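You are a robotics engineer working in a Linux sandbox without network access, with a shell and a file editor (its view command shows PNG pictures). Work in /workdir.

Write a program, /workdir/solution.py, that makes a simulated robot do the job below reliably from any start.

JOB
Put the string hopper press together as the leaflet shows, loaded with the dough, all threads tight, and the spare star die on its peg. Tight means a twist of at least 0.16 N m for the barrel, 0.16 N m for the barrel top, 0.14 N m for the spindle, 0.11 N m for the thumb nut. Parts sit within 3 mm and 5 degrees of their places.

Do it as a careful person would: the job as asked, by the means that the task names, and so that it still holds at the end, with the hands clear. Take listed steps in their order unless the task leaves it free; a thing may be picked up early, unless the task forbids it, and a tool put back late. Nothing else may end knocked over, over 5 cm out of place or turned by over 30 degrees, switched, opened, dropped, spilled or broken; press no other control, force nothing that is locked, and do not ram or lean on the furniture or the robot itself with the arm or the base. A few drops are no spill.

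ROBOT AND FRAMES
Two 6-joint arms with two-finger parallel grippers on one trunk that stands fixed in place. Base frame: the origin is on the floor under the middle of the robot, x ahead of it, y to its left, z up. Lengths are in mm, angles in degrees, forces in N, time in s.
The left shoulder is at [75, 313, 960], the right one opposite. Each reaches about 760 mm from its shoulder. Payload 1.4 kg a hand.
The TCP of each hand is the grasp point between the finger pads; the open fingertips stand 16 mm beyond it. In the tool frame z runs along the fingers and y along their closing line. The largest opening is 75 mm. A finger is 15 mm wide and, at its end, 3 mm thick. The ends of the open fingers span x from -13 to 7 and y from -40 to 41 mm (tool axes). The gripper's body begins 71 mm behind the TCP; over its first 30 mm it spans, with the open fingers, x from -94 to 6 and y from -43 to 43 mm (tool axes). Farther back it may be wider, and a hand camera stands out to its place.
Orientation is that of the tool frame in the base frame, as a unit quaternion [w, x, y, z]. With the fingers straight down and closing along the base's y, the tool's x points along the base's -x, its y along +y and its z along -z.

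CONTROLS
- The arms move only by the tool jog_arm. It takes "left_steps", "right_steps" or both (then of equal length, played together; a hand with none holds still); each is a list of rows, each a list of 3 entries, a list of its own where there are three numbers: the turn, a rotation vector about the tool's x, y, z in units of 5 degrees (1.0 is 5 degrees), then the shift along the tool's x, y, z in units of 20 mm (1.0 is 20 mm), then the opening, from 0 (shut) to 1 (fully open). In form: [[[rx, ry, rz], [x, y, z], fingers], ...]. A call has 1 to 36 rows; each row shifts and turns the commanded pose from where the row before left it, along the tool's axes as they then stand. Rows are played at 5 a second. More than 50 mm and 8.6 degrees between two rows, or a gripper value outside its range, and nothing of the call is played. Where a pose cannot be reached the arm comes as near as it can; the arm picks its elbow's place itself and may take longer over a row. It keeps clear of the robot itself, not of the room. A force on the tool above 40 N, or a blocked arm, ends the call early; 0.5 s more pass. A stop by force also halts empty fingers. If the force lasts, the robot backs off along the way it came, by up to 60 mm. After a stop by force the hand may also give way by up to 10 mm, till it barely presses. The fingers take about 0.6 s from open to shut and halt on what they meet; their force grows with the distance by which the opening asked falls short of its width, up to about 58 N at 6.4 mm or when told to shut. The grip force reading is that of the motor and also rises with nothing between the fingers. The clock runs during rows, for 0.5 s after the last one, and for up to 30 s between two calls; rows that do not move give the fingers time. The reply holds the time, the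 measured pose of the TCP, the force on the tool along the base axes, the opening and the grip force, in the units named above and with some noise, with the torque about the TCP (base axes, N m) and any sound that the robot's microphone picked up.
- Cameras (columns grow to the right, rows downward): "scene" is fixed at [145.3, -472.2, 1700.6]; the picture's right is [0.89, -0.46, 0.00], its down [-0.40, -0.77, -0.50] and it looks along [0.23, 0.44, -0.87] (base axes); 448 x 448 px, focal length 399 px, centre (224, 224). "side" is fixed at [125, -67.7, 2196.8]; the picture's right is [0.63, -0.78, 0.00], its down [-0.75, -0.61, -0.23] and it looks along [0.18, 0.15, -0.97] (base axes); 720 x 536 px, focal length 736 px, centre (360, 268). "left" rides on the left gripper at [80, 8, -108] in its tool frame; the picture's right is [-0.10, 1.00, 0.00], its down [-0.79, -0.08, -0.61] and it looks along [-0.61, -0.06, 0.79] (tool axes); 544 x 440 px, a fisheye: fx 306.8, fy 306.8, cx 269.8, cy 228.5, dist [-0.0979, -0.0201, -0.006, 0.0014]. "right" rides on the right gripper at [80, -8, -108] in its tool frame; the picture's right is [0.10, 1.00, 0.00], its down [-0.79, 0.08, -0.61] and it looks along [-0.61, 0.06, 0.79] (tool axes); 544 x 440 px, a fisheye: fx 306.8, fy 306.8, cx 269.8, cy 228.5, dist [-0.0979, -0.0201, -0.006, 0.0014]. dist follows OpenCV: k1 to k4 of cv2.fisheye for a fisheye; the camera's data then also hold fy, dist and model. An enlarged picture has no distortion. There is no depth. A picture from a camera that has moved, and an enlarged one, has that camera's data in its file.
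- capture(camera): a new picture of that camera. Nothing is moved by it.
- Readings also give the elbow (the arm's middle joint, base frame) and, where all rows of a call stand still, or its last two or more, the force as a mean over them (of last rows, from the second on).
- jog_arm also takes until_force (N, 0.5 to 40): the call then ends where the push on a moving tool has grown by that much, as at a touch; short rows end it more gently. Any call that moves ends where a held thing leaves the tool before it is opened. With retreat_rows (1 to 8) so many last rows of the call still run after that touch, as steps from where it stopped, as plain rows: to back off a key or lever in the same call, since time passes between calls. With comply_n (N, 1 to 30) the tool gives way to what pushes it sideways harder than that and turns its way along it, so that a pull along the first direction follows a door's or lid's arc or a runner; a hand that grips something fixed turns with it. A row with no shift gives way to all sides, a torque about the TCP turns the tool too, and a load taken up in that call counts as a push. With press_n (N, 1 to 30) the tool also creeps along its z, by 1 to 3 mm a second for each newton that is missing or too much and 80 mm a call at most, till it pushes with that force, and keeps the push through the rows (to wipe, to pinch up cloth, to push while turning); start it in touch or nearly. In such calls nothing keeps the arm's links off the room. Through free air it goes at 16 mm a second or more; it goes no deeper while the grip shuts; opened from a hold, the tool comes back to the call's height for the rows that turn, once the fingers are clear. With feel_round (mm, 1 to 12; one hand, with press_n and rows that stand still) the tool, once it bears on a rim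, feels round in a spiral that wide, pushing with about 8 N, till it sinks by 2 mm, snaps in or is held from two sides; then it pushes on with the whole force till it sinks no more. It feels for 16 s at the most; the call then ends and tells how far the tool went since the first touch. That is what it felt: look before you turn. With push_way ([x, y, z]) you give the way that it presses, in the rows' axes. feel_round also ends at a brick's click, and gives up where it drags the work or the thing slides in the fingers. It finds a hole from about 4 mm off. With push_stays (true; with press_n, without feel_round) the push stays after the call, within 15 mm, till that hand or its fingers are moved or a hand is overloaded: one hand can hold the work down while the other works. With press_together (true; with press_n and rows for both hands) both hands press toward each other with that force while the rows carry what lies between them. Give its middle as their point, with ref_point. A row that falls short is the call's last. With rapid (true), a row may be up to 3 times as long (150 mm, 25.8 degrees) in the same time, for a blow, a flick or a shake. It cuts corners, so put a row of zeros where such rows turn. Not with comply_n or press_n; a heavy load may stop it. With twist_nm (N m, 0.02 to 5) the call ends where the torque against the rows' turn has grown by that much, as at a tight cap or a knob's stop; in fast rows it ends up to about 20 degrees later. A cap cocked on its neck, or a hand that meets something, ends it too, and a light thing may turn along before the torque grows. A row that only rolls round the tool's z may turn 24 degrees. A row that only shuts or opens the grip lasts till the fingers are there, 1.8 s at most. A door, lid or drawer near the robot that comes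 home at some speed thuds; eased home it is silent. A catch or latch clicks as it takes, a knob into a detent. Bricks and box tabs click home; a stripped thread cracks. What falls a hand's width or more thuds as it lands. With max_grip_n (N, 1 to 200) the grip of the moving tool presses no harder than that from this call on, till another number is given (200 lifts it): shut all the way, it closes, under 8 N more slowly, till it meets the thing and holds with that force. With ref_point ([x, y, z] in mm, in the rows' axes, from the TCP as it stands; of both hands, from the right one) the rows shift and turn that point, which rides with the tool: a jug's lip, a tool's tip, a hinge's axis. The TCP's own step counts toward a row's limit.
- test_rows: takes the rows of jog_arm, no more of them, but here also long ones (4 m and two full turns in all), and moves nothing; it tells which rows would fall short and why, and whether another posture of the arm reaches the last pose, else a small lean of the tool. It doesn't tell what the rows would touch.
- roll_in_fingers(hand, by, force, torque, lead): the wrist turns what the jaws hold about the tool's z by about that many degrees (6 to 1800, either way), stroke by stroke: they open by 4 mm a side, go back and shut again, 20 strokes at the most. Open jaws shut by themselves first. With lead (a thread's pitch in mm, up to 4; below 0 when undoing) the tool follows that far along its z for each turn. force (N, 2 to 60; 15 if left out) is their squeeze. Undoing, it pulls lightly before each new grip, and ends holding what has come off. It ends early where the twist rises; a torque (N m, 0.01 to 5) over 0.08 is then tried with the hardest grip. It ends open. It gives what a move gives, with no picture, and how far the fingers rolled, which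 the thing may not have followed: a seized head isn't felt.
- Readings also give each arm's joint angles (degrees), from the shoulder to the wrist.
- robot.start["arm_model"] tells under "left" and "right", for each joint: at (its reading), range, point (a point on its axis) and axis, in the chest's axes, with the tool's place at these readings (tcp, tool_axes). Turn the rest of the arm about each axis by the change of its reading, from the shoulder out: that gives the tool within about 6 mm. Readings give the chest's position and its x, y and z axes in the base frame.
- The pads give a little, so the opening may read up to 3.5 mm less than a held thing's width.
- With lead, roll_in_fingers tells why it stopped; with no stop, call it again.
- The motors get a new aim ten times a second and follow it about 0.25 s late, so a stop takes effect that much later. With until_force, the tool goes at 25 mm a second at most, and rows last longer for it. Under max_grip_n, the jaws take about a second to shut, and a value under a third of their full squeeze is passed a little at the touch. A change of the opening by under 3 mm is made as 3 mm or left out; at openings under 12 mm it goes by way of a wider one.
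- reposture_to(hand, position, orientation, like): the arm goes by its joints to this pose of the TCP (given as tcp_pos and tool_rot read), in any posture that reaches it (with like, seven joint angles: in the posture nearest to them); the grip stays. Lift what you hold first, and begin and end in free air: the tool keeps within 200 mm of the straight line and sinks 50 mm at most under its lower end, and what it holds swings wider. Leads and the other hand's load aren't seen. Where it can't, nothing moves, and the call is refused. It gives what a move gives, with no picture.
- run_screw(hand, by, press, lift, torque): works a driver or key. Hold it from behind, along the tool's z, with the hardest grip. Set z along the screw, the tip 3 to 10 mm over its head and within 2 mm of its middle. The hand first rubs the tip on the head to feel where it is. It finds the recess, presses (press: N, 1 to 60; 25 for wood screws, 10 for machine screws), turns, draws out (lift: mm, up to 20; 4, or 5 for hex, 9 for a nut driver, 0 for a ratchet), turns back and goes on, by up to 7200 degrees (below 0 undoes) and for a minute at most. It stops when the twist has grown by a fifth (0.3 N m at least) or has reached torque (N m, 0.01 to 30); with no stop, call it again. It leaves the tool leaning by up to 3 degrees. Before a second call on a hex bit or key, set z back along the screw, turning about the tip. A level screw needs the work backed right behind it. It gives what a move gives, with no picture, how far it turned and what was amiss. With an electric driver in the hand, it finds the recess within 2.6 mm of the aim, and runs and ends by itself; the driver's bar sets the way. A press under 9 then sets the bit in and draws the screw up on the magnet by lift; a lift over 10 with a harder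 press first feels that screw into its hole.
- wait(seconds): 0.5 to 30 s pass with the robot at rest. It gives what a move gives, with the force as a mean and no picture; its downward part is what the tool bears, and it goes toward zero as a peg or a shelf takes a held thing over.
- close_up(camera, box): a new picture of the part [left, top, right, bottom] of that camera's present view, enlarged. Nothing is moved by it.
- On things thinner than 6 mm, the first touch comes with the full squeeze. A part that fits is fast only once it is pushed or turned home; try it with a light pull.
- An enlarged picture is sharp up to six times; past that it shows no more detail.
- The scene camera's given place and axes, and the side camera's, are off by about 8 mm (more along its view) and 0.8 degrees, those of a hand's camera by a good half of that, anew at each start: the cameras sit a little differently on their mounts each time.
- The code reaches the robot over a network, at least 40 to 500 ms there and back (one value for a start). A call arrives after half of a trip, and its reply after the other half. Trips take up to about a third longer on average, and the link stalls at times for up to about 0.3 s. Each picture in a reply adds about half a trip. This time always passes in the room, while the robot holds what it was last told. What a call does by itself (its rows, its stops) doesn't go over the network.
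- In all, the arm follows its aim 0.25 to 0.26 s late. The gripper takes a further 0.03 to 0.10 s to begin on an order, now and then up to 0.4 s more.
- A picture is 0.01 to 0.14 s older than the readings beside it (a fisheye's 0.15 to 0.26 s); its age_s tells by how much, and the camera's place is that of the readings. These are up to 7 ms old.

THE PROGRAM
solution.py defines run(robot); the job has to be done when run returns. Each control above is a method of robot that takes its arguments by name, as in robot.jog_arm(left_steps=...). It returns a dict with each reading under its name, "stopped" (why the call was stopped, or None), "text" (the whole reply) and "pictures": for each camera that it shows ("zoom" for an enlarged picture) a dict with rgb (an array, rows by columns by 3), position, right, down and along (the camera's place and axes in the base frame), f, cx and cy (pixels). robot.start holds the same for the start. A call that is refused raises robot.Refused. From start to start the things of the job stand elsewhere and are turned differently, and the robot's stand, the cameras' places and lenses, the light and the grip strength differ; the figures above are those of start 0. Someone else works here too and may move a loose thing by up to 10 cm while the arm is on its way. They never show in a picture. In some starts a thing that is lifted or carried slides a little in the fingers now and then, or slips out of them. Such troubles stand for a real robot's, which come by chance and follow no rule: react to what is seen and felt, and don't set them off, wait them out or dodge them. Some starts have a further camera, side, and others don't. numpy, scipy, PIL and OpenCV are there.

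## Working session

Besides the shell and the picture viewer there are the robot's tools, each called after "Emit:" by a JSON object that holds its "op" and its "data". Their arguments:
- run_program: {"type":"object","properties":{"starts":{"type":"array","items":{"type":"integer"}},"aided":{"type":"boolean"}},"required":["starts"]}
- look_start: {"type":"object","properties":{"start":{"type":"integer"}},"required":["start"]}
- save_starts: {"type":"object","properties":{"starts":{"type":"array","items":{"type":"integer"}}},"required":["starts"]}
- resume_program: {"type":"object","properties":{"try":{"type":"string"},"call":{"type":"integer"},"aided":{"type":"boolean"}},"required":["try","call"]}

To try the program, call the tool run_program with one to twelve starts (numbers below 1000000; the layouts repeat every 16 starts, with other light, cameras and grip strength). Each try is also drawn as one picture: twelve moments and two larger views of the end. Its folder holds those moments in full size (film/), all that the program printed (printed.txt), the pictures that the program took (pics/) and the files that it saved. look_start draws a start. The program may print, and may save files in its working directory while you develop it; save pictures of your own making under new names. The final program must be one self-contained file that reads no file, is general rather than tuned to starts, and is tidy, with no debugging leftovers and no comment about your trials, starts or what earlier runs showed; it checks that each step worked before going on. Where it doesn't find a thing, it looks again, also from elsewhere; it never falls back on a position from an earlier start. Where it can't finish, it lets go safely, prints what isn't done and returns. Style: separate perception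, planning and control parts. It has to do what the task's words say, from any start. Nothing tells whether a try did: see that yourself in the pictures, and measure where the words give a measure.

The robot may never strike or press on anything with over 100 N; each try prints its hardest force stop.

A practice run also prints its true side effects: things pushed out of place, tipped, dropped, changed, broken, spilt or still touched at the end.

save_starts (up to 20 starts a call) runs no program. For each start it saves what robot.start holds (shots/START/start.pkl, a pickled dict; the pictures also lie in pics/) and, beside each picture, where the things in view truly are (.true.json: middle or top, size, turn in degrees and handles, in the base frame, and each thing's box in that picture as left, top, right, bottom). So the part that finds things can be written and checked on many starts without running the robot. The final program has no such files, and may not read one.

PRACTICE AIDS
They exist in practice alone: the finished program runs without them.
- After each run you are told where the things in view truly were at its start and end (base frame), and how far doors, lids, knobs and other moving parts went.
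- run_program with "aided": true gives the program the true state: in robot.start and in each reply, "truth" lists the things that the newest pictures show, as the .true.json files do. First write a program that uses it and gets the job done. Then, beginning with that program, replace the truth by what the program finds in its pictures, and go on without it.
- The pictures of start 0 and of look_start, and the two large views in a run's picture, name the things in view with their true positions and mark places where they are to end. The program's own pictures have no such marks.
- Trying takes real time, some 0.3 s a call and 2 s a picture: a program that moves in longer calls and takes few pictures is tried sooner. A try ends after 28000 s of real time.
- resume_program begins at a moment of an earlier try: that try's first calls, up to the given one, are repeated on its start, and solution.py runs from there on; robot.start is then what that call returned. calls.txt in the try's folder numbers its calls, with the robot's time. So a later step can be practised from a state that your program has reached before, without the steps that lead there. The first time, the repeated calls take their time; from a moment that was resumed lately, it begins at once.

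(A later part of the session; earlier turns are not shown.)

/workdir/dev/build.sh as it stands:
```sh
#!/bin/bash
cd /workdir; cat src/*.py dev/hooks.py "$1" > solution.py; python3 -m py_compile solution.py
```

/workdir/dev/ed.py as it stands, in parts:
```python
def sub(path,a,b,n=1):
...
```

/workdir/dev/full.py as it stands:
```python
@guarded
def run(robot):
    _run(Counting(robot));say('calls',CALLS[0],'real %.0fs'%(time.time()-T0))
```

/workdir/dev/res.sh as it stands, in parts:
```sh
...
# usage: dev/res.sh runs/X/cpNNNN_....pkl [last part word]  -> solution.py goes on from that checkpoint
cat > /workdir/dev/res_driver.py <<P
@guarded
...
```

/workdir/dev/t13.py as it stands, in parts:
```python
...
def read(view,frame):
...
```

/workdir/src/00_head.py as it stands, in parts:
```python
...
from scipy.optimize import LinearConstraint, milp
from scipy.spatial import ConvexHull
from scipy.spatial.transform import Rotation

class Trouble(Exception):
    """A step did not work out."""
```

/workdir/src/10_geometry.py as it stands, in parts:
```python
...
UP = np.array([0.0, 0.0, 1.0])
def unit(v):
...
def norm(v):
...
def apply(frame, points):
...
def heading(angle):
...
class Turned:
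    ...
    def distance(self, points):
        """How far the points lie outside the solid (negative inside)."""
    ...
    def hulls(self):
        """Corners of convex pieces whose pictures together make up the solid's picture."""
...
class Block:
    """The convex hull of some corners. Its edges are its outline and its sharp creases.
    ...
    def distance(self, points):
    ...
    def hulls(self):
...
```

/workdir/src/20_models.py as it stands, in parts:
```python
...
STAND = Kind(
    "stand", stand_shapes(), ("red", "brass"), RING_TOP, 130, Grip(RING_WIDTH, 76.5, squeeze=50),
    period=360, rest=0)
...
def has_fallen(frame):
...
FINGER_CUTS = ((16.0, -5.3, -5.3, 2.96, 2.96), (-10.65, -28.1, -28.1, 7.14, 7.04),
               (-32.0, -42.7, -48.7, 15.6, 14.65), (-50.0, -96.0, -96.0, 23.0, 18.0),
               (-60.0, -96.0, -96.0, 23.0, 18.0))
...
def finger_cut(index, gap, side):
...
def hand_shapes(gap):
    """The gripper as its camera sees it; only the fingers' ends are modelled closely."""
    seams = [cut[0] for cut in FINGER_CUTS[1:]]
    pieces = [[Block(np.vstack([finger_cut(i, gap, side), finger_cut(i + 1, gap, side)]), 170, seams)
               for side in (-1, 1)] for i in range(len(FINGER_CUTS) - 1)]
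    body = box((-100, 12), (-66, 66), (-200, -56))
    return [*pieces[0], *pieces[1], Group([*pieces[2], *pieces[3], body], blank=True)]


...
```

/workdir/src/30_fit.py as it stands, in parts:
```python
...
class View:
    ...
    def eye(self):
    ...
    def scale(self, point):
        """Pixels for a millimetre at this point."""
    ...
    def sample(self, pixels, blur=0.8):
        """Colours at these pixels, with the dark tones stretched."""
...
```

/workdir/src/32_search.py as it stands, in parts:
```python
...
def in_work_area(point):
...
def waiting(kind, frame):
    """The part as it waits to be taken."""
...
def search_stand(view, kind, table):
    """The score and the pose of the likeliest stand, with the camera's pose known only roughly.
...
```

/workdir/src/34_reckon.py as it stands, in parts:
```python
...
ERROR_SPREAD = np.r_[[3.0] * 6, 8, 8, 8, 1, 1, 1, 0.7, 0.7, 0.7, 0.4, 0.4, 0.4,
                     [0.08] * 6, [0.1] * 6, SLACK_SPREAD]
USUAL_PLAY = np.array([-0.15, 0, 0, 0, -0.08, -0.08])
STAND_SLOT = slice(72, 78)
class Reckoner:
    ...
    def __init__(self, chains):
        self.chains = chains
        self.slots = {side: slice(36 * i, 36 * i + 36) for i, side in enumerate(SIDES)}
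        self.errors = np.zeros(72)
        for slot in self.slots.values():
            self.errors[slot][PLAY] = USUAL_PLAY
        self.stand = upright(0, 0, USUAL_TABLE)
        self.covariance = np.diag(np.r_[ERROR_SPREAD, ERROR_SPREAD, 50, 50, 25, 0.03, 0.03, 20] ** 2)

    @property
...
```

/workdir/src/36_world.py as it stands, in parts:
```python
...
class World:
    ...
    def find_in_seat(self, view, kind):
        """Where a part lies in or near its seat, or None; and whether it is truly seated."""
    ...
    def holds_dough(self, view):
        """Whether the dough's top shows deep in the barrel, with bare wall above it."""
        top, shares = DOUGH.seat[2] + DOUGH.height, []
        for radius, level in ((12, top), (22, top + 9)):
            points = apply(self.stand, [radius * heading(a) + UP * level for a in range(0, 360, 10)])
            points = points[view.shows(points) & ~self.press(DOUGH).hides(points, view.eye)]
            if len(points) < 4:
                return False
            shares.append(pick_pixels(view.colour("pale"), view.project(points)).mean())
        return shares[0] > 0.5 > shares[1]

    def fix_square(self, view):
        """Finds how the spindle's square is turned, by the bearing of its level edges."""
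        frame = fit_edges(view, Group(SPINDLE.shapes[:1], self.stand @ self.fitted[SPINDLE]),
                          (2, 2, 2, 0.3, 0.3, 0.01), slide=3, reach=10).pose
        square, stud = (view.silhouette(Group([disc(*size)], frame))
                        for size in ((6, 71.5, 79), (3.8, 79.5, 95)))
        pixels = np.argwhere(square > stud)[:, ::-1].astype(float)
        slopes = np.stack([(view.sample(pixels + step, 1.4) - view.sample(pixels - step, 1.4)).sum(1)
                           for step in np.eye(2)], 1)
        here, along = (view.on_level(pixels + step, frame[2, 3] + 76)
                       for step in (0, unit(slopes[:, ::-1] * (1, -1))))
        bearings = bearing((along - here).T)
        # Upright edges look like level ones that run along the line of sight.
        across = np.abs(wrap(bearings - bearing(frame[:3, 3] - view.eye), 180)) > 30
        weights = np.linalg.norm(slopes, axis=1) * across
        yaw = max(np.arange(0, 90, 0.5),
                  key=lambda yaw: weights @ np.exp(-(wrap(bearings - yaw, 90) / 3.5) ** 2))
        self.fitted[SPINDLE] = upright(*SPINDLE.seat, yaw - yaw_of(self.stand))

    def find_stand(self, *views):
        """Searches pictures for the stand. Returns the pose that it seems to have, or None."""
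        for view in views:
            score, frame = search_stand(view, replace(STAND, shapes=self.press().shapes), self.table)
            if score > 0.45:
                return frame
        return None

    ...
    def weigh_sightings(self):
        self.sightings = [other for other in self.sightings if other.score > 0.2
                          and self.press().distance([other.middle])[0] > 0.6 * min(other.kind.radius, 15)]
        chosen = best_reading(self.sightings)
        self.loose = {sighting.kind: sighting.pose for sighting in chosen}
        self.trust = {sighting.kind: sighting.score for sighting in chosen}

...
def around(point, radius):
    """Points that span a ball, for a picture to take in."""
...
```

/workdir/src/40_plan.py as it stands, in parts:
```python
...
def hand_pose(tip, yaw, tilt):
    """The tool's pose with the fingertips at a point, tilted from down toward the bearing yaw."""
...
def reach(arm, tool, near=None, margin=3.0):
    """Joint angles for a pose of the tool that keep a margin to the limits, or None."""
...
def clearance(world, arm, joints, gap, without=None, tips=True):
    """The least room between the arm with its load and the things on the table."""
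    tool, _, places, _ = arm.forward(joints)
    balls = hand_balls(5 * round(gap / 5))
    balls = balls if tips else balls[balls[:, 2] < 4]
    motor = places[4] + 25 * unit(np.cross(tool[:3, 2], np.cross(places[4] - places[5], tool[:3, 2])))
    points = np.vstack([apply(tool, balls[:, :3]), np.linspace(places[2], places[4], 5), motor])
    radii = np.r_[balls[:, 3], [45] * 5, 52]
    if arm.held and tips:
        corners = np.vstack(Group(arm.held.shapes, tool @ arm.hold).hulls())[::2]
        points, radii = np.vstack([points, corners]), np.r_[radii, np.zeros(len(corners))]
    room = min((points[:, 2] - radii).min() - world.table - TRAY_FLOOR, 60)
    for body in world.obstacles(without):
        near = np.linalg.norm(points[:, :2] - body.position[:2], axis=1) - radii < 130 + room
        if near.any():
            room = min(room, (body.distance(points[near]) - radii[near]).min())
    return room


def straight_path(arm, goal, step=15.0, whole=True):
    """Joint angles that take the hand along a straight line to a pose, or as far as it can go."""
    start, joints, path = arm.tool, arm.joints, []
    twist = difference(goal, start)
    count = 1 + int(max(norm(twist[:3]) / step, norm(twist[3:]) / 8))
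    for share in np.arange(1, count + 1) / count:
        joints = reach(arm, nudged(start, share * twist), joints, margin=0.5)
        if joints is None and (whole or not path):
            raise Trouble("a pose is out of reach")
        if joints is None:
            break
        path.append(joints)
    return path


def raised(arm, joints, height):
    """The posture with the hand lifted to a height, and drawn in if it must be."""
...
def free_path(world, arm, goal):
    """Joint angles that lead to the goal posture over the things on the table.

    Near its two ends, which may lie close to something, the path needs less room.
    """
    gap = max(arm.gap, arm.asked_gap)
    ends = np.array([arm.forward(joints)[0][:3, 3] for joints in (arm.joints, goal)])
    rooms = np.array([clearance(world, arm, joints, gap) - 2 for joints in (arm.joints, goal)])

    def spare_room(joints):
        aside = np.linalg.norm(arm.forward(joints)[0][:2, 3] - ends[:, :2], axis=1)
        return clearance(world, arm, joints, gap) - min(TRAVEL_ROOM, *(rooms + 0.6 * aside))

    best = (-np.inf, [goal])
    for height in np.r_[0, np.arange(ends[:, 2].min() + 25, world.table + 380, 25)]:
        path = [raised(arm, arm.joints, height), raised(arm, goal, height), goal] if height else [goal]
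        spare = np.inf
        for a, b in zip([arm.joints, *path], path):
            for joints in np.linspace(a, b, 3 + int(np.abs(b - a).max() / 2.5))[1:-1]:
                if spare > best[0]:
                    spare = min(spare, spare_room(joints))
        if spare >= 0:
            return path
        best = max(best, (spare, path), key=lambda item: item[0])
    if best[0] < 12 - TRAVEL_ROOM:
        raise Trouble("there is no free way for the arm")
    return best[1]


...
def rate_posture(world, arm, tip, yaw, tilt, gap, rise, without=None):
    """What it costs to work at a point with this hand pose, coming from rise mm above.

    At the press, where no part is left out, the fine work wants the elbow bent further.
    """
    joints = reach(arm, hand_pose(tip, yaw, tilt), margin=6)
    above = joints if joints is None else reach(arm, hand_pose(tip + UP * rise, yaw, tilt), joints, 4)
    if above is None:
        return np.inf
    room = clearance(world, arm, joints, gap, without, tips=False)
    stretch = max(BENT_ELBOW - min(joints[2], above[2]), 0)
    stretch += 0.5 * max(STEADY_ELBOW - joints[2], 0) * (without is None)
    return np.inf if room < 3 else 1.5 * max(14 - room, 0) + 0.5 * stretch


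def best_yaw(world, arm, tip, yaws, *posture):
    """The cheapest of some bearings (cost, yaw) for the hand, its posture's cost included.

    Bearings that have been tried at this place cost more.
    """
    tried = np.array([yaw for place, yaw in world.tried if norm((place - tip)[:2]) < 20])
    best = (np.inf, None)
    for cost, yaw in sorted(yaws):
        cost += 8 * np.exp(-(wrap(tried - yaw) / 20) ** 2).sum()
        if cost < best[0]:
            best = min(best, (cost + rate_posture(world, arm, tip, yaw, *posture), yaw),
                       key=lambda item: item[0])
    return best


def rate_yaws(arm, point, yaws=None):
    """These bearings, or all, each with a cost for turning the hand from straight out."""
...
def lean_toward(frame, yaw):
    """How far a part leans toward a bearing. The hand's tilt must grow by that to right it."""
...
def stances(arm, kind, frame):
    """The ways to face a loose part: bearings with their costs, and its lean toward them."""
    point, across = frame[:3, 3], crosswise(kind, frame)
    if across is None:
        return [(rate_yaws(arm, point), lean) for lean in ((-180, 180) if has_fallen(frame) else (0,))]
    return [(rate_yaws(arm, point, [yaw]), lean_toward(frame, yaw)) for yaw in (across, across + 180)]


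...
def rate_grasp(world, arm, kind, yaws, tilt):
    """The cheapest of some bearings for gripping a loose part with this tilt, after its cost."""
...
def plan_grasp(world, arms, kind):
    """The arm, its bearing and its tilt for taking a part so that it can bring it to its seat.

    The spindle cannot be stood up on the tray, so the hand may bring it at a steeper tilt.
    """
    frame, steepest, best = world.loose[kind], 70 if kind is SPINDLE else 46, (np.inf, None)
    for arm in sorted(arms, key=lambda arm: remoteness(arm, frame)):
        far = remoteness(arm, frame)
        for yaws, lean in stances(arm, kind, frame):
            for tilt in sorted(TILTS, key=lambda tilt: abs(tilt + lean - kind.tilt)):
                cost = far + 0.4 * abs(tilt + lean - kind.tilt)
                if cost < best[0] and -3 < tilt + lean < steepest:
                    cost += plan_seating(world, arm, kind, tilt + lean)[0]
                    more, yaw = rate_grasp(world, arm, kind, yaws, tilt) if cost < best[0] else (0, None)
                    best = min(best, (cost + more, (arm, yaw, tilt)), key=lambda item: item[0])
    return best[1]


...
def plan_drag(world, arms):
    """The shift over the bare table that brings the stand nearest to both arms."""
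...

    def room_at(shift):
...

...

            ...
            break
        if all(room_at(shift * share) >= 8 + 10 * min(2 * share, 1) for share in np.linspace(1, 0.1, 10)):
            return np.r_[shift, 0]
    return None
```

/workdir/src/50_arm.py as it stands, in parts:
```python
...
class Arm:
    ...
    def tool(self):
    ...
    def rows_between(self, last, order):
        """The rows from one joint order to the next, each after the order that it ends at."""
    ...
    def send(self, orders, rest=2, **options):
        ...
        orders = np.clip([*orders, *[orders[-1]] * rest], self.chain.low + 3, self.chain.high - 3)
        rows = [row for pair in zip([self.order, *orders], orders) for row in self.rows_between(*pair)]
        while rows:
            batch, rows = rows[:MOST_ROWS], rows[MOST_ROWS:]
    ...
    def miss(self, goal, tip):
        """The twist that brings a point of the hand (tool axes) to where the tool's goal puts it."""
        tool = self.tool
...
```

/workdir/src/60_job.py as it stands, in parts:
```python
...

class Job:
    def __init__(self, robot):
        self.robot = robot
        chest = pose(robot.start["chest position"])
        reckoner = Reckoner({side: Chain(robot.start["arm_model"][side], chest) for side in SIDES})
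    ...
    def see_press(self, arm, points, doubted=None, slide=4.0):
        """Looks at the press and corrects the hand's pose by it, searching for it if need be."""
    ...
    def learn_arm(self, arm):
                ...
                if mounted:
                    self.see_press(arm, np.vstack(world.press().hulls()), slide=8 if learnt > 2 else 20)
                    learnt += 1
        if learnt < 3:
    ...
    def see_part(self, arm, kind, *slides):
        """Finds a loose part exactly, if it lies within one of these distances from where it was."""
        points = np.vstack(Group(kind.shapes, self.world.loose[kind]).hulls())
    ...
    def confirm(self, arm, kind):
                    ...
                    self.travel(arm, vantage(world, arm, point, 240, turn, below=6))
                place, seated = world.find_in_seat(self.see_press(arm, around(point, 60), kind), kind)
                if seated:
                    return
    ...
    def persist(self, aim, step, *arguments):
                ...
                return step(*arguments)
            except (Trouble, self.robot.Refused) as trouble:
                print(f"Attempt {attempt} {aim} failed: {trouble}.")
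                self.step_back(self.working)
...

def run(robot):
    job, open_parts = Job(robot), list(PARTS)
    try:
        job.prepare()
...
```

```bash
cd /workdir && cat src/30_fit.py src/32_search.py
```

```text
# ======================================================================
# Perception: pictures, and fitting models to their edges
# ======================================================================

PIXEL_MIDDLE = 0.5
FIELD_ANGLE = 1.25      # radians off a camera's axis up to which its lens model is trusted
EDGE_CONTRAST = 12.0
FAINTEST_EDGE = 0.2
EDGE_NOISE = 1.2        # pixels


def camera_pose(picture):
    axes = np.array([picture["right"], picture["down"], picture["along"]], float).T
    return pose(picture["position"], Rotation.from_matrix(axes).as_matrix())


def pick_pixels(image, pixels):
    """The image's channels at pixels of any array shape, interpolated."""
    flat = np.asarray(pixels, np.float32).reshape(-1, 2)
    padded = np.resize(flat, (len(flat) // 512 + 1, 512, 2))
    values = cv2.remap(image, padded, None, cv2.INTER_LINEAR, borderMode=cv2.BORDER_REPLICATE)
    values = values.reshape(len(padded) * 512, -1)
    return values[:len(flat)].reshape(*pixels.shape[:-1], values.shape[1])


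def ramp(values, low, high):
    return np.clip((values - low) / (high - low), 0, 1)


class View:
    """A picture, with the pose of its camera and the things known to stand before it."""

    def __init__(self, picture, frame=None):
        self.rgb = picture["rgb"]
        self.height, self.width = self.rgb.shape[:2]
        self.f = float(picture["f"])
        self.centre = np.array([picture["cx"], picture["cy"]], float) - PIXEL_MIDDLE
        self.dist = np.array(picture["dist"], float) if "dist" in picture else None
        self.pose = camera_pose(picture) if frame is None else frame
        self.screens = []
        self.smoothed, self.classes = {}, {}

    @property
    def eye(self):
        return self.pose[:3, 3]

    def bend(self, angle):
        k1, k2, k3, k4 = self.dist
        square = angle * angle
        return angle * (1 + square * (k1 + square * (k2 + square * (k3 + square * k4))))

    def project(self, points):
        """Pixels of points in the base frame; far outside the picture for those not in sight."""
        local = apply(inverse(self.pose), np.atleast_2d(points))
        radial = np.maximum(np.hypot(local[:, 0], local[:, 1]), 1e-9)
        angle = np.arctan2(radial, local[:, 2])
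        limited = np.minimum(angle, FIELD_ANGLE)
        spread = np.tan(limited) if self.dist is None else self.bend(limited)
        spread = np.where(angle > FIELD_ANGLE, 20.0, spread)
        return self.centre + local[:, :2] * (self.f * spread / radial)[:, None]

    def rays(self, pixels):
        flat = (np.atleast_2d(pixels) - self.centre) / self.f
        if self.dist is not None:
            radial = np.maximum(np.linalg.norm(flat, axis=1), 1e-9)
            angles = np.linspace(0, FIELD_ANGLE, 200)
            flat = flat * (np.tan(np.interp(radial, self.bend(angles), angles)) / radial)[:, None]
        return unit(np.c_[flat, np.ones(len(flat))]) @ self.pose[:3, :3].T

    def on_level(self, pixels, z):
        """Where the sight lines through these pixels meet the height z."""
        rays = self.rays(pixels)
        return self.eye + rays * ((z - self.eye[2]) / np.minimum(rays[:, 2], -1e-6))[:, None]

    def inside(self, pixels, margin=2):
        return ((pixels >= margin) & (pixels <= (self.width - 1 - margin,
                                                 self.height - 1 - margin))).all(-1)

    def shows(self, points):
        return self.inside(self.project(points)) & ~Group(self.screens).hides(points, self.eye)

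    def scale(self, point):
        """Pixels for a millimetre at this point."""
        return self.f / norm(point - self.eye)

    def sample(self, pixels, blur=0.8):
        """Colours at these pixels, with the dark tones stretched."""
        if blur not in self.smoothed:
            tones = 100 * np.log(self.rgb.astype(np.float32) + 60)
            self.smoothed[blur] = cv2.GaussianBlur(tones, (0, 0), blur)
        return pick_pixels(self.smoothed[blur], pixels)

    def colour(self, *names):
        """How much each pixel belongs to one of these colour classes, from 0 to 1."""
        if not self.classes:
            rgb = cv2.GaussianBlur(self.rgb.astype(np.float32), (0, 0), 0.8) + 4
            hue, saturation, value = cv2.split(cv2.cvtColor(rgb, cv2.COLOR_RGB2HSV))
            hue = wrap(hue)
            green = ramp(rgb[..., 1] / np.maximum(rgb[..., 0], rgb[..., 2]), 1.04, 1.10)
            self.classes = {
                "green": green * ramp(value, 35, 55),
                "red": ramp(abs(hue - 3), 15, 9) * ramp(saturation, 0.32, 0.45),
                "wood": ramp(abs(hue - 22), 15, 10) * ramp(saturation, 0.3, 0.4),
                "brass": ramp(abs(hue - 43), 22, 15) * ramp(saturation, 0.36, 0.5),
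                "pale": ramp(saturation, 0.34, 0.24) * ramp(value, 100, 135) * (1 - green)}
        return np.max([self.classes[name] for name in names], 0).astype(np.float32)

    def stencil(self, *names):
        """The same view, with these colour classes white and all else black."""
        view = copy(self)
        view.rgb, view.smoothed = np.dstack([200 * self.colour(*names)] * 3), {}
        return view

    @cached_property
    def blind(self):
        """The pixels in which the hand or what it holds is in the way."""
        size = (self.width // 6, self.height // 6)
        pixels = (np.stack(np.meshgrid(*map(np.arange, size)), -1).reshape(-1, 2) + 0.5) * 6
        hidden = Group(self.screens).hides(self.eye + 400 * self.rays(pixels), self.eye)
        mask = cv2.dilate(hidden.reshape(size[::-1]).astype(np.float32), np.ones((2, 2)))
        return cv2.resize(mask, (self.width, self.height))

    def silhouette(self, body):
        mask = np.zeros((self.height, self.width), np.uint8)
        for hull in body.hulls():
            corners = np.round(16 * self.project(hull)).astype(np.int32)
            cv2.fillConvexPoly(mask, cv2.convexHull(corners), 1, cv2.LINE_8, 4)
        return mask


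class Outline:
    """The edges of one body that one view should show."""

    def __init__(self, view, body, obstacles=(), spacing=5.0):
        self.view, self.body = view, body
        step = max(spacing / view.scale(body.position), 0.5)
        points, tangents = body.edges(view.eye, step)
        seen = view.inside(view.project(points), 4)
        seen[seen] = ~Group([body, *obstacles]).hides(points[seen], view.eye)
        self.points = apply(inverse(body.pose), points[seen])
        self.tangents = tangents[seen] @ body.pose[:3, :3]

    def __len__(self):
        return len(self.points)

    def place(self):
        """The edge points in the base frame, their pixels, and the edges' normals there."""
        points = apply(self.body.pose, self.points)
        pixels = self.view.project(points)
        ahead = self.view.project(points + 0.1 * self.tangents @ self.body.pose[:3, :3].T)
        along = unit(ahead - pixels)
        return points, pixels, np.c_[-along[:, 1], along[:, 0]]

    def contrast(self, pixels, normals, blur):
        """How strongly the picture changes across the edges at these pixels, from 0 to 1."""
        along = normals[..., ::-1] * (1, -1) * 1.5 * blur
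        change = sum(self.view.sample(pixels + 0.7 * blur * normals + k * along, blur)
                     - self.view.sample(pixels - 0.7 * blur * normals + k * along, blur)
                     for k in (-1, 1))
        strength = np.linalg.norm(change, axis=-1) / 2
        return strength / (strength + EDGE_CONTRAST) * self.view.inside(pixels)

    def offsets(self, reach):
        """For each point, the way along its normal to the likeliest edge, and its worth."""
        _, pixels, normals = self.place()
        blur = 0.8 if reach < 5 else 1.4 if reach < 10 else 2.4
        count = np.ceil(reach / blur * 1.6)
        steps = np.arange(-count, count + 1) * blur / 1.6
        strength = self.contrast(pixels[:, None] + steps[:, None] * normals[:, None],
                                 normals[:, None], blur)
        before, middle, after = strength[:, :-2], strength[:, 1:-1], strength[:, 2:]
        peak = (middle >= before) & (middle > after) & (middle > FAINTEST_EDGE)
        way = steps[1:-1] + (blur / 3.2) * (before - after) / np.minimum(
            before - 2 * middle + after, -1e-6)
        merit = np.where(peak, middle * np.exp(-2.0 * (steps[1:-1] / reach) ** 2), 0)
        rows, best = np.arange(len(pixels)), merit.argmax(1)
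        return way[rows, best] * peak[rows, best], (middle * peak)[rows, best]

    def support(self, reach=2.0):
        """The share of the edge points that have an edge of the picture close by."""
        if len(self) < 8:
            return 0.0
        way, worth = self.offsets(max(reach, 2.0) + 1)
        return float(np.mean((worth > 0) & (np.abs(way) < reach)))

    def best_shift(self, reach):
        """The shift in the picture, up to reach pixels, that suits the edges best."""
        _, pixels, normals = self.place()
        every = slice(None, None, max(1, len(pixels) // 150))
        shift = np.zeros(2)
        while reach > 2:
            blur = 0.8 if reach < 12 else 1.4 if reach < 24 else 2.4 if reach < 100 else 4.0
            count = np.ceil(reach / blur / 1.5)
            line = np.arange(-count, count + 1) * blur * 1.5
            grid = shift + np.stack(np.meshgrid(line, line), -1).reshape(-1, 2)
            scores = self.contrast(pixels[every] + grid[:, None], normals[None, every], blur)
            shift = grid[scores.mean(1).argmax()]
            reach = 0 if blur == 0.8 else 2.5 * blur
        return shift


@dataclass
class Fit:
    """Where a body was seen, how surely, and the share of its edges that bear it out."""

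    pose: np.ndarray
    covariance: np.ndarray
    support: float


def fit_edges(view, expected, spread, obstacles=(), slide=0.0, reach=8.0, start=None):
    """Moves a body from its expected pose, or from start, till it lies on the picture's edges.

    spread is the expected pose's covariance, or its six standard deviations. The body is first
    slid across the picture by up to slide mm; then edges are sought up to reach pixels away.
    """
    covariance = np.asarray(spread, float)
    covariance = covariance if covariance.ndim == 2 else np.diag(covariance ** 2)
    prior = np.linalg.inv(covariance)
    body = Group(expected.shapes, expected.pose if start is None else start)
    obstacles = [*view.screens, *obstacles]
    outline = Outline(view, body, obstacles)
    if slide and len(outline) >= 8:
        middle = outline.place()[0].mean(0)
        shift = outline.best_shift(min(slide * view.scale(middle), 160))
        ray = view.rays(view.project(middle) + shift)[0]
        body.pose = shifted(body.pose, view.eye + ray * norm(middle - view.eye) - middle)
    reaches = [r for r in (20, 14, 10, 7, 5, 3, 2, 2) if r <= reach]
    for stage, radius in enumerate(reaches):
        if stage == len(reaches) - 2 or (stage == 0 and slide) or radius == 10:
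            outline = Outline(view, body, obstacles)
        if len(outline) < 8:
            return Fit(expected.pose, covariance, 0.0)
        _, pixels, normals = outline.place()
        way, worth = outline.offsets(radius)
        found = pixels + way[:, None] * normals
        for _ in range(3):
            points = apply(body.pose, outline.points)
            pixels = view.project(points)
            gradient = np.stack([((view.project(points + 0.05 * axis) - pixels) * normals).sum(1)
                                 for axis in np.eye(3)], 1) / 0.05
            rates = np.c_[gradient, np.radians(np.cross(points - body.position, gradient))]
            miss = ((found - pixels) * normals).sum(1)
            weight = worth / (1 + (3 * miss / radius) ** 2) ** 2 / max(EDGE_NOISE, radius / 2) ** 2
            matrix = prior + rates.T @ (rates * weight[:, None])
            vector = prior @ difference(expected.pose, body.pose) + rates.T @ (miss * weight)
            body.pose = nudged(body.pose, np.linalg.solve(matrix, vector))
    return Fit(body.pose, np.linalg.inv(matrix), outline.support())


def fit_in_depth(view, expected, spread, obstacles, slide, enough):
    """Like fit_edges, but from nearer and farther starts too, till the support is enough."""
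    sight, best = unit(expected.position - view.eye), None
    for share in (0, -0.5, 0.5, -1, 1):
        start = shifted(expected.pose, share * slide * sight)
        seen = fit_edges(view, expected, spread, obstacles, slide, 20, start)
        best = seen if best is None or seen.support > best.support else best
        if best.support > enough:
            break
    return best


# ======================================================================
# Perception: searching a picture for a part
# ======================================================================

WORK_AREA = ((120.0, 800.0), (-560.0, 640.0))       # what the arms can reach of the table
CLOSE = 2.0     # pixels for a millimetre, from which a part's edges alone tell what it is
SURE = 0.5      # the score over which a sighting needs no other to bear it out


def in_work_area(point):
    return all(low < value < high for value, (low, high) in zip(point, WORK_AREA))


def waiting(kind, frame):
    """The part as it waits to be taken."""
    holder = () if has_fallen(frame) else kind.holder
    return Group([*kind.shapes, Group(holder, blank=True)], frame)


def match_colour(view, kind, body, reach=0):
    """Slides the part's silhouette by up to reach pixels to where its colour fills it and ends.

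    Returns a score of at most 1, and the shift.
    """
    patch = () if has_fallen(body.pose) else kind.patch
    shape = view.silhouette(Group(patch or kind.shapes, body.pose))
    left, top, width, height = cv2.boundingRect(shape)
    rim = max(2, int(0.12 * np.sqrt(shape.sum())))
    if not 12 < shape.sum() < 0.5 * shape.size:
        return 0.0, np.zeros(2)
    pad = rim + reach

    def window(image, margin):
        image = cv2.copyMakeBorder(image, pad, pad, pad, pad, cv2.BORDER_CONSTANT, value=0)
        return image[top + pad - margin:top + pad + height + margin,
                     left + pad - margin:left + pad + width + margin].astype(np.float32)

    inner = window(shape, rim)
    outer = cv2.dilate(inner, cv2.getStructuringElement(cv2.MORPH_ELLIPSE, (2 * rim + 1,) * 2)) - inner
    seen = window(1 - view.blind, pad)
    colour = window(view.colour(*kind.colours), pad) * seen
    filled, spilt = (cv2.matchTemplate(colour, mask, cv2.TM_CCORR) / np.maximum(
        cv2.matchTemplate(seen, mask, cv2.TM_CCORR), 0.75 * mask.sum()) for mask in (inner, outer))
    _, score, _, place = cv2.minMaxLoc(filled - spilt)
    return score, np.array(place, float) - reach


def colour_candidates(view, kind, table, lean=0):
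    """Poses at which patches of the part's colour could be the part, the likeliest first."""
    mask = (view.colour(kind.colours[0]) * (1 - view.blind) > 0.5).astype(np.uint8)
    mask = cv2.morphologyEx(mask, cv2.MORPH_CLOSE, np.ones((3, 3)))
    _, _, stats, middles = cv2.connectedComponentsWithStats(mask)
    lying, found = pose(turn=(0, lean, 0)), []
    core = apply(lying, UP * kind.height * (0.2 if kind.name == STAND.name else 0.5 if lean else 0.7))
    level = table + core[2] + (TRAY_FLOOR - footing(kind, lying)[2] if lean else kind.rest)
    period = 360 if lean % 180 else kind.period
    for (_, _, width, height, area), middle in zip(stats[1:], middles[1:]):
        spot = view.on_level(middle, level)[0]
        size = view.scale(spot) * kind.radius
        if not in_work_area(spot) or not 0.1 * size < np.sqrt(area) < 3 * size + 60 * view.scale(spot):
            continue
        tried = []
        for yaw in np.arange(0, period, 12) if period > 90 else [0]:
            place = spot
            for reach in (int(max(width / 2, height / 2, size)), 3, 0):
                frame = upright(*place, yaw) @ shifted(lying, -core)
                if reach:
                    score, shift = match_colour(view, kind, Group([], frame), reach)
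                    place = view.on_level(view.project(place) + shift, level)[0]
                if score < 0.2:
                    break
            tried.append((score, frame))
        found += sorted(tried, key=lambda item: -item[0])[:3]
    return [frame for score, frame in sorted(found, key=lambda item: -item[0]) if score > 0.25]


def rate_sighting(view, kind, frame):
    """How well edges and colour bear out that the part is at this pose, from 0 to 1."""
    body = waiting(kind, frame)
    colour = match_colour(view, kind, body, 1)[0]
    if view.scale(body.position) > CLOSE:
        return Outline(view, body, view.screens).support() * ramp(colour, 0, 0.5)
    score = Outline(view, body, view.screens).support(1.2) * colour
    if kind.pierced is not None and not has_fallen(frame):
        middle, beside = (view.sample(view.project(apply(frame, points))).mean(1) for points in (
            [UP * kind.height], [UP * kind.height + 0.6 * kind.grip.width / 2 * heading(angle)
                                 for angle in range(0, 360, 45)]))
        dark = ramp(np.median(beside) - middle[0], 10, 30)
        score *= 0.5 + 0.5 * (dark if kind.pierced else 1 - dark)
    return max(score, 0)


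def search(view, kind, table, upset=False):
    """Poses at which a loose part may be, each after its score. If upset, it may lie anyhow."""
    found, rocking = [], 8 if upset else 0.5
    for lean in (0, *kind.leans) if upset else (0,):
        spread = (15, 15, 5, rocking, rocking, 10 if lean or kind.period > 90 else 0.01)
        frames = colour_candidates(view, kind, table, lean)[:4]
        if lean % 180:      # its colour hardly tells which way round a lying part is
            frames += [turned(frame, UP * 180, footing(kind, frame)) for frame in frames[:2]]
        for frame in frames:
            reach = 20 if view.scale(frame[:3, 3]) > CLOSE else 5
            frame = fit_edges(view, waiting(kind, frame), spread, reach=reach).pose
            found.append((rate_sighting(view, kind, frame) * (0.92 if lean else 1), frame))
    return found


def search_stand(view, kind, table):
    """The score and the pose of the likeliest stand, with the camera's pose known only roughly.

    Its plate is first laid on the outline of the red patch, and then tried both ways round.
    """
    spread, patch, best = (25, 25, 22, 3.5, 3.5, 10), view.stencil(*kind.colours), (0.0, None)
    half_turn = turned(np.eye(4), UP * 180, np.array([PLATE[0], 0, 0]))
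    for frame in colour_candidates(view, kind, table)[:6]:
        plate = Group([kind.shapes[0], Group(kind.shapes[1:], blank=True)], frame)
        for flip in (np.eye(4), half_turn):
            plate.pose = frame = frame @ flip
            for _ in range(2):
                frame = fit_edges(patch, plate, spread, reach=20, start=frame).pose
            seen = fit_edges(view, waiting(kind, plate.pose), spread, reach=10, start=frame).pose
            best = max(best, (rate_sighting(view, kind, seen), seen), key=lambda item: item[0])
            if best[0] > 0.65:
                return best
    return best


@dataclass(eq=False)
class Sighting:
    """A place where a part seems to be."""

    kind: Kind
    pose: np.ndarray
    score: float = 1.0

    @property
    def middle(self):
        return apply(self.pose, UP * self.kind.height / 2)

    def repeats(self, other):
        return self.kind is other.kind and norm(self.middle - other.middle) < 20

    def excludes(self, other):
        """Whether the two cannot both be right."""
        room = max(25, 0.75 * (min(self.kind.radius, 31) + min(other.kind.radius, 31)))
        return self.kind is other.kind or norm((self.middle - other.middle)[:2]) < room or any(
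            waiting(a.kind, a.pose).distance([b.middle])[0] < 5 for a, b in ((self, other), (other, self)))


def best_reading(sightings):
    """The sightings that go together and are the surest as a whole."""
    if not sightings:
        return []
    one = np.eye(len(sightings))
    rivals = [one[i] + one[j] for i, a in enumerate(sightings) for j, b in enumerate(sightings[:i])
              if a.excludes(b)]
    chosen = milp([-sighting.score ** 3 for sighting in sightings], integrality=1,
                  constraints=LinearConstraint([*one, *rivals], ub=1)).x
    return [sighting for sighting, share in zip(sightings, chosen) if share > 0.5]
```

```bash
cd /workdir && for r in runs/054_start24 runs/055_start35 runs/055_start37 runs/055_start38 runs/055_start33 runs/055_start39; do echo $r; awk '/WATCH bring barrel est|WATCH bring barrel  /{on=1} /WATCH put_in barrel/{if(on)exit} on' $r/dev.log | grep -B2 "sink<enter" | grep "^\[[0-9]*\] [lr] " | grep "sink<enter" | cut -c1-175 | sed 's/ gap.*//' ; done
```

```text
runs/054_start24
[199] r sink<enter t320 tip [436.4  50.6 850.7] lag [ 0.02  1.34  0.01 -0.19 -0.06  0.  ] mv [-0.02  0.95 -0.02  0.11  0.06 -0.01]
[201] r sink<enter t323 tip [436.7  50.9 851.7] lag [ 0.03 -1.18  0.02  0.06  0.07 -0.09] mv [-0.03 -0.03 -0.01 -0.06 -0.06  0.09]
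[208] r sink<enter t332 tip [434.6  51.3 852.1] lag [-0.13  1.46  0.04 -0.1  -0.14 -0.02] mv [ 0.13  0.04 -0.04  0.09  0.13  0.02]
[210] r sink<enter t336 tip [434.5  51.5 853.4] lag [-0.04 -1.03 -0.11  0.09 -0.02  0.01] mv [ 0.04 -0.19  0.12 -0.08  0.02 -0.01]
[238] r sink<enter t371 tip [436.3  51.4 848.7] lag [-0.04  0.94  0.14 -0.06  0.01 -0.21] mv [ 0.04  1.46 -0.15 -0.04 -0.    0.19]
runs/055_start35
[199] r sink<enter t299 tip [477.5  26.9 850.8] lag [ 0.02  1.63 -0.29 -0.14 -0.02 -0.01] mv [-0.02  0.27  0.28  0.09  0.02 -0.  ]
[201] r sink<enter t301 tip [478.7  27.  853.2] lag [ 0.05 -1.01 -0.08  0.03  0.02  0.03] mv [-0.05 -0.19  0.08 -0.02 -0.02 -0.03]
[240] r sink<enter t340 tip [476.5  26.4 852.2] lag [-0.04  1.65 -0.23 -0.38 -0.09 -0.05] mv [0.04 0.23 0.22 0.31 0.09 0.04]
[242] r sink<enter t343 tip [476.1  26.  852.8] lag [ 0.02 -1.06 -0.11 -0.1   0.1   0.  ] mv [-0.02 -0.14  0.11  0.09 -0.09 -0.01]
[272] r sink<enter t374 tip [477.9  27.  852. ] lag [-0.06  1.43  0.08 -0.44 -0.09 -0.02] mv [ 0.06  0.56 -0.09  0.37  0.09  0.01]
[274] r sink<enter t376 tip [477.7  26.9 853.6] lag [-0.01 -0.92 -0.13 -0.02  0.07  0.01] mv [ 0.01 -0.28  0.13  0.03 -0.07 -0.01]
[320] r sink<enter t422 tip [477.3  25.6 853. ] lag [-0.04  1.56 -0.1  -0.26 -0.12 -0.  ] mv [ 0.04  0.5   0.09  0.2   0.12 -0.  ]
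[322] r sink<enter t425 tip [477.5  25.6 853.9] lag [ 0.01 -1.03 -0.13  0.09  0.1   0.04] mv [-0.01 -0.18  0.13 -0.08 -0.1  -0.04]
[351] r sink<enter t455 tip [478.8  27.3 850.8] lag [ 0.03  1.17  0.12 -0.12 -0.04  0.03] mv [-0.03  0.68 -0.12  0.07  0.04 -0.03]
runs/055_start37
[172] r sink<enter t265 tip [372.4 -30.3 849. ] lag [-0.12  1.54 -0.02  0.01 -0.24  0.02] mv [ 0.12  1.02  0.01 -0.09  0.23 -0.03]
[174] r sink<enter t268 tip [372.9 -30.6 850.6] lag [ 0.08 -1.18  0.01 -0.01  0.09 -0.03] mv [-0.08 -0.14 -0.01  0.02 -0.09  0.03]
[182] r sink<enter t279 tip [373.4 -30.2 845.5] lag [ 0.05  1.03  0.    0.24 -0.04  0.02] mv [-0.05  1.09 -0.01 -0.3   0.04 -0.03]
runs/055_start38
[221] r sink<enter t300 tip [389.  114.2 850.1] lag [ 0.14  1.44  0.17 -0.53 -0.04  0.  ] mv [-0.14  0.17 -0.18  0.49  0.04 -0.01]
[223] r sink<enter t303 tip [387.9 113.9 850.7] lag [-0.02 -0.99 -0.2  -0.03  0.09 -0.01] mv [ 0.02 -0.22  0.2   0.03 -0.09  0.01]
[264] r sink<enter t342 tip [388.3 115.9 850.3] lag [-0.07  1.39  0.2  -0.28 -0.08 -0.12] mv [ 0.07  0.56 -0.21  0.23  0.08  0.12]
[266] r sink<enter t344 tip [387.8 115.8 850.6] lag [ 0.   -1.06 -0.19  0.13  0.12 -0.2 ] mv [-0.   -0.14  0.19 -0.13 -0.11  0.2 ]
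[306] r sink<enter t383 tip [388.9 115.4 849.5] lag [-0.01  1.26  0.1  -0.21 -0.08 -0.17] mv [ 0.01  0.22 -0.11  0.18  0.08  0.17]
[308] r sink<enter t386 tip [388.2 115.5 850.3] lag [-0.01 -1.   -0.18  0.1   0.11 -0.14] mv [ 0.01 -0.2   0.18 -0.1  -0.1   0.14]
[321] r sink<enter t400 tip [389.7 116.6 847.5] lag [-0.07  1.03 -0.09  0.2  -0.2  -0.2 ] mv [ 0.07  0.95  0.08 -0.26  0.19  0.19]
runs/055_start33
[211] r sink<enter t294 tip [326.8   9.2 846.2] lag [-0.16  0.86 -0.1   0.02 -0.08 -0.04] mv [ 0.16  1.85  0.08 -0.17  0.08  0.02]
runs/055_start39
[218] r sink<enter t330 tip [393.1 -11.9 844.7] lag [ 0.03  1.35 -0.11  0.12 -0.    0.02] mv [-0.03  1.08  0.09 -0.2   0.   -0.03]
```

```bash
cd /workdir && cp -r src dev/old/src_1140 && awk 'length>100{print FILENAME":"FNR": "length}' src/*.py; cat > dev/lint.py <<'E'
import ast,re,glob,collections
src=''.join(open(f).read() for f in sorted(glob.glob('/workdir/src/*.py')))
t=ast.parse(src)
defs=collections.Counter();uses=collections.Counter()
for n in ast.walk(t):
    if isinstance(n,(ast.FunctionDef,ast.ClassDef)): defs[n.name]+=1
    elif isinstance(n,ast.Name): (defs if isinstance(n.ctx,ast.Store) else uses)[n.id]+=1
    elif isinstance(n,ast.Attribute): (defs if isinstance(n.ctx,ast.Store) else uses)[n.attr]+=1
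    elif isinstance(n,ast.alias): defs[(n.asname or n.name).split('.')[0]]+=1
print('never used:',[k for k in defs if not uses[k] and not k.startswith('__')])
for f in ast.walk(t):
    if isinstance(f,ast.FunctionDef):
        names={n.id for n in ast.walk(f) if isinstance(n,ast.Name) and isinstance(n.ctx,ast.Load)}
        st={n.id for n in ast.walk(f) if isinstance(n,ast.Name) and isinstance(n.ctx,ast.Store)}|{a.arg for a in f.args.args}
        u=[x for x in st-names if x not in('_','self')]
        if u: print(f.name,u)
print('no docstring:',[f.name for f in ast.walk(t) if isinstance(f,(ast.FunctionDef,ast.ClassDef)) and not ast.get_docstring(f) and f.end_lineno-f.lineno>8 and not f.name.startswith('__')])
E
python3 dev/lint.py; cat dev/ed.py
```

```text
src/20_models.py:189: 101
src/32_search.py:41: 103
src/32_search.py:56: 102
src/32_search.py:62: 103
src/32_search.py:149: 107
src/34_reckon.py:29: 101
src/36_world.py:122: 101
src/36_world.py:136: 101
src/36_world.py:151: 101
src/36_world.py:184: 106
src/40_plan.py:52: 102
src/40_plan.py:108: 103
src/40_plan.py:143: 102
src/40_plan.py:209: 103
src/40_plan.py:210: 102
src/40_plan.py:253: 105
src/40_plan.py:375: 106
src/50_arm.py:127: 103
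src/50_arm.py:210: 101
src/60_job.py:113: 104
src/60_job.py:205: 101
src/60_job.py:367: 102
never used: ['run', '_']
edges ['eye']
hides ['eye']
no docstring: ['stand_shapes', 'Job', 'run']
def sub(path,a,b,n=1):
    path='/workdir/'+path;s=open(path).read();assert s.count(a)>=1,(path,a);open(path,'w').write(s.replace(a,b) if n==0 else s.replace(a,b,n))
def between(path,a,b,new):
    """replace from start of a up to (not including) b"""
    path='/workdir/'+path;s=open(path).read();i=s.index(a);j=len(s) if b is None else s.index(b,i+1);open(path,'w').write(s[:i]+new+s[j:])
```

```bash
cd /workdir && cat > /tmp/tidy.py <<'E'
import sys; sys.path.insert(0,'/workdir/dev')
from ed import *
sub('src/20_models.py','''    pieces = [[Block(np.vstack([finger_cut(i, gap, side), finger_cut(i + 1, gap, side)]), 170, seams)
               for side in (-1, 1)] for i in range(len(FINGER_CUTS) - 1)]
''','''    pieces = [[Block(np.vstack([finger_cut(i + end, gap, side) for end in (0, 1)]), 170, seams)
               for side in (-1, 1)] for i in range(len(FINGER_CUTS) - 1)]
''')
sub('src/32_search.py','''    outer = cv2.dilate(inner, cv2.getStructuringElement(cv2.MORPH_ELLIPSE, (2 * rim + 1,) * 2)) - inner
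''','''    brush = cv2.getStructuringElement(cv2.MORPH_ELLIPSE, (2 * rim + 1, 2 * rim + 1))
    outer = cv2.dilate(inner, brush) - inner
''')
sub('src/32_search.py','''    core = apply(lying, UP * kind.height * (0.2 if kind.name == STAND.name else 0.5 if lean else 0.7))
''','''    share = 0.2 if kind.name == STAND.name else 0.5 if lean else 0.7
    core = apply(lying, UP * kind.height * share)       # where the patch's middle lies on it
''')
sub('src/32_search.py','''        if not in_work_area(spot) or not 0.1 * size < np.sqrt(area) < 3 * size + 60 * view.scale(spot):
            continue
''','''        largest = 3 * size + 60 * view.scale(spot)
        if not in_work_area(spot) or not 0.1 * size < np.sqrt(area) < largest:
            continue
''')
sub('src/32_search.py','''        return self.kind is other.kind or norm((self.middle - other.middle)[:2]) < room or any(
            waiting(a.kind, a.pose).distance([b.middle])[0] < 5 for a, b in ((self, other), (other, self)))
''','''        return (self.kind is other.kind or norm((self.middle - other.middle)[:2]) < room
                or self.covers(other.middle) or other.covers(self.middle))
''')
sub('src/32_search.py','''    def excludes(self, other):
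''','''    def covers(self, point):
        return waiting(self.kind, self.pose).distance([point])[0] < 5

    def excludes(self, other):
''')
sub('src/34_reckon.py','''        self.covariance = np.diag(np.r_[ERROR_SPREAD, ERROR_SPREAD, 50, 50, 25, 0.03, 0.03, 20] ** 2)
''','''        self.covariance = np.diag(np.r_[ERROR_SPREAD, ERROR_SPREAD, STAND_SPREAD] ** 2)
''')
sub('src/34_reckon.py','''USUAL_PLAY =''','''STAND_SPREAD = np.array([50, 50, 25, 0.03, 0.03, 20])
USUAL_PLAY =''')
sub('src/36_world.py','''            points = apply(self.stand, [radius * heading(a) + UP * level for a in range(0, 360, 10)])
''','''            circle = [radius * heading(angle) + UP * level for angle in range(0, 360, 10)]
            points = apply(self.stand, circle)
''')
sub('src/36_world.py','''        slopes = np.stack([(view.sample(pixels + step, 1.4) - view.sample(pixels - step, 1.4)).sum(1)
                           for step in np.eye(2)], 1)
''','''        slopes = np.stack([view.sample(pixels + step, 1.4) - view.sample(pixels - step, 1.4)
                           for step in np.eye(2)], 1).sum(2)
''')
sub('src/36_world.py','''        for view in views:
            score, frame = search_stand(view, replace(STAND, shapes=self.press().shapes), self.table)
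''','''        press = replace(STAND, shapes=self.press().shapes)
        for view in views:
            score, frame = search_stand(view, press, self.table)
''')
sub('src/36_world.py','''        self.sightings = [other for other in self.sightings if other.score > 0.2
                          and self.press().distance([other.middle])[0] > 0.6 * min(other.kind.radius, 15)]
''','''        """Settles on the likeliest place for each loose part."""
        press = self.press()
        self.sightings = [other for other in self.sightings if other.score > 0.2
                          and press.distance([other.middle])[0] > min(0.6 * other.kind.radius, 9)]
''')
sub('src/40_plan.py','''    motor = places[4] + 25 * unit(np.cross(tool[:3, 2], np.cross(places[4] - places[5], tool[:3, 2])))
''','''    fingers = tool[:3, 2]
    motor = places[4] + 25 * unit(np.cross(fingers, np.cross(places[4] - places[5], fingers)))
''')
sub('src/40_plan.py','''        path = [raised(arm, arm.joints, height), raised(arm, goal, height), goal] if height else [goal]
        spare = np.inf
''','''        path = [*(raised(arm, end, height) for end in (arm.joints, goal) if height), goal]
        spare = np.inf
''')
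sub('src/40_plan.py','''    above = joints if joints is None else reach(arm, hand_pose(tip + UP * rise, yaw, tilt), joints, 4)
    if above is None:
''','''    if joints is None:
        return np.inf
    above = reach(arm, hand_pose(tip + UP * rise, yaw, tilt), joints, 4)
    if above is None:
''')
sub('src/40_plan.py','''        return [(rate_yaws(arm, point), lean) for lean in ((-180, 180) if has_fallen(frame) else (0,))]
    return [(rate_yaws(arm, point, [yaw]), lean_toward(frame, yaw)) for yaw in (across, across + 180)]
''','''        leans = (-180, 180) if has_fallen(frame) else (0,)
        return [(rate_yaws(arm, point), lean) for lean in leans]
    return [(rate_yaws(arm, point, [yaw]), lean_toward(frame, yaw))
            for yaw in (across, across + 180)]
''')
sub('src/40_plan.py','''                    more, yaw = rate_grasp(world, arm, kind, yaws, tilt) if cost < best[0] else (0, None)
                    best = min(best, (cost + more, (arm, yaw, tilt)), key=lambda item: item[0])
''','''                    if cost < best[0]:
                        more, yaw = rate_grasp(world, arm, kind, yaws, tilt)
                        best = min(best, (cost + more, (arm, yaw, tilt)), key=lambda item: item[0])
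''')
sub('src/40_plan.py','''        if all(room_at(shift * share) >= 8 + 10 * min(2 * share, 1) for share in np.linspace(1, 0.1, 10)):
''','''        if all(room_at(shift * share) >= 8 + 10 * min(2 * share, 1)
               for share in np.linspace(1, 0.1, 10)):
''')
sub('src/50_arm.py','''        rows = [row for pair in zip([self.order, *orders], orders) for row in self.rows_between(*pair)]
''','''        rows = [row for last, order in zip([self.order, *orders], orders)
                for row in self.rows_between(last, order)]
''')
sub('src/50_arm.py','''"""The twist that brings a point of the hand (tool axes) to where the tool's goal puts it."""''','''"""The twist that brings a point of the hand (tool axes) to where a goal pose puts it."""''')
sub('src/60_job.py','''                    self.see_press(arm, np.vstack(world.press().hulls()), slide=8 if learnt > 2 else 20)
''','''                    corners = np.vstack(world.press().hulls())
                    self.see_press(arm, corners, slide=8 if learnt > 2 else 20)
''')
sub('src/60_job.py','''"""Finds a loose part exactly, if it lies within one of these distances from where it was."""''','''"""Finds a loose part exactly, if it lies within one of these distances of where it was."""''')
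sub('src/60_job.py','''                place, seated = world.find_in_seat(self.see_press(arm, around(point, 60), kind), kind)
''','''                view = self.see_press(arm, around(point, 60), kind)
                place, seated = world.find_in_seat(view, kind)
''')
sub('src/60_job.py','''class Job:
    def __init__''','''class Job:
    """Does the leaflet's steps one by one, and checks each by sight or by feel."""

    def __init__''')
sub('src/60_job.py','''def run(robot):
''','''def run(robot):
    """Does the job, or as much of it as can be done."""
''')
sub('src/60_job.py','''            except (Trouble, self.robot.Refused) as trouble:
''','''            except (Trouble, self.robot.Refused, *MISREADINGS) as trouble:
''')
sub('src/00_head.py','''from scipy.spatial import ConvexHull
''','''from scipy.spatial import ConvexHull, QhullError
''')
sub('src/00_head.py','''    """A step did not work out."""
''','''    """A step did not work out."""


# What the calculations raise if a picture or a reading makes no sense.
MISREADINGS = (ValueError, QhullError, cv2.error)
''')
E
python3 /tmp/tidy.py && awk 'length>100{print FILENAME":"FNR": "length}' src/*.py; python3 dev/lint.py; dev/build.sh dev/full.py; cat dev/t3.py | head -40
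```

```text
never used: ['run', '_']
edges ['eye']
hides ['eye']
no docstring: ['stand_shapes']
from core import *
d=pickle.load(open('/workdir/runs/014_start11/prep.pkl','rb'))
KINDS={k.name:k for k in (STAND,*PARTS)}
class R: start=d['start']
job=Job(R);w=job.world;r=w.reckoner;r.errors,r.covariance,r.stand=d['rk'];w.bare=d['bare'];w.loose={KINDS[k]:v for k,v in d['loose'].items()}
for h in SIDES:
  for k,v in d['arms'][h][0].items(): k in ('mount','joints','order','play') and setattr(job.arms[h],k,v)
print(w.stand[:3,3]);sh=plan_drag(w,job.arms);print(sh);print([norm((a.foot-w.stand[:3,3])[:2]) for a in job.arms.values()])
for k in PARTS:
    t=time.time()
    try:
        a,yaw,tilt=plan_grasp(w,job.arms.values(),k);c,y=plan_seating(w,a,k,tilt);print(k.name,a.side,tilt,round(yaw),'seat',round(c,1),round(y-outward(a,w.stand[:3,3])),'%.1fs'%(time.time()-t),end=' ')
    except Trouble as e: print(e)
    w.fitted[k]=pose(k.seat);del w.loose[k]
    if k.pitch:
        print([(h,np.round(plan_strokes(w,job.arms[h],job.grip_point(k)+UP*6,x,hover_height(k,k.twirl)))) for h in SIDES for x in (180,60)],end='')
    print()
```

```bash
cd /workdir && sed -i 's/\[45\] \* 5, 52\]/[45] * 5, 44]/' src/40_plan.py && grep -n "45\] \* 5" src/40_plan.py && cd dev && python3 t3.py 2>&1 | cut -c1-60; cd .. && dev/build.sh dev/full.py
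```

```text
55:    radii = np.r_[balls[:, 3], [45] * 5, 44]
[418.36 124.06 717.76]
None
[399.13389707544565, 555.1418686139951]
star die left 10 24 seat 6.0 -87 0.3s 
brass die left 0 8 seat 2.8 0 0.1s 
barrel left 35 -34 seat 0.0 60 1.0s [('left', array([  10., 
dough left 10 21 seat 0.0 0 0.0s 
piston left 10 -45 seat 3.9 0 1.4s 
barrel top left 10 9 seat 0.0 60 0.0s [('left', array([  10.
spindle right 45 17 seat 5.0 20 0.9s [('left', array([  10.,
cross handle left 35 273 seat 3.7 323 0.9s 
thumb nut left 25 -52 seat 0.0 60 0.8s [('left', array([ 20.
```

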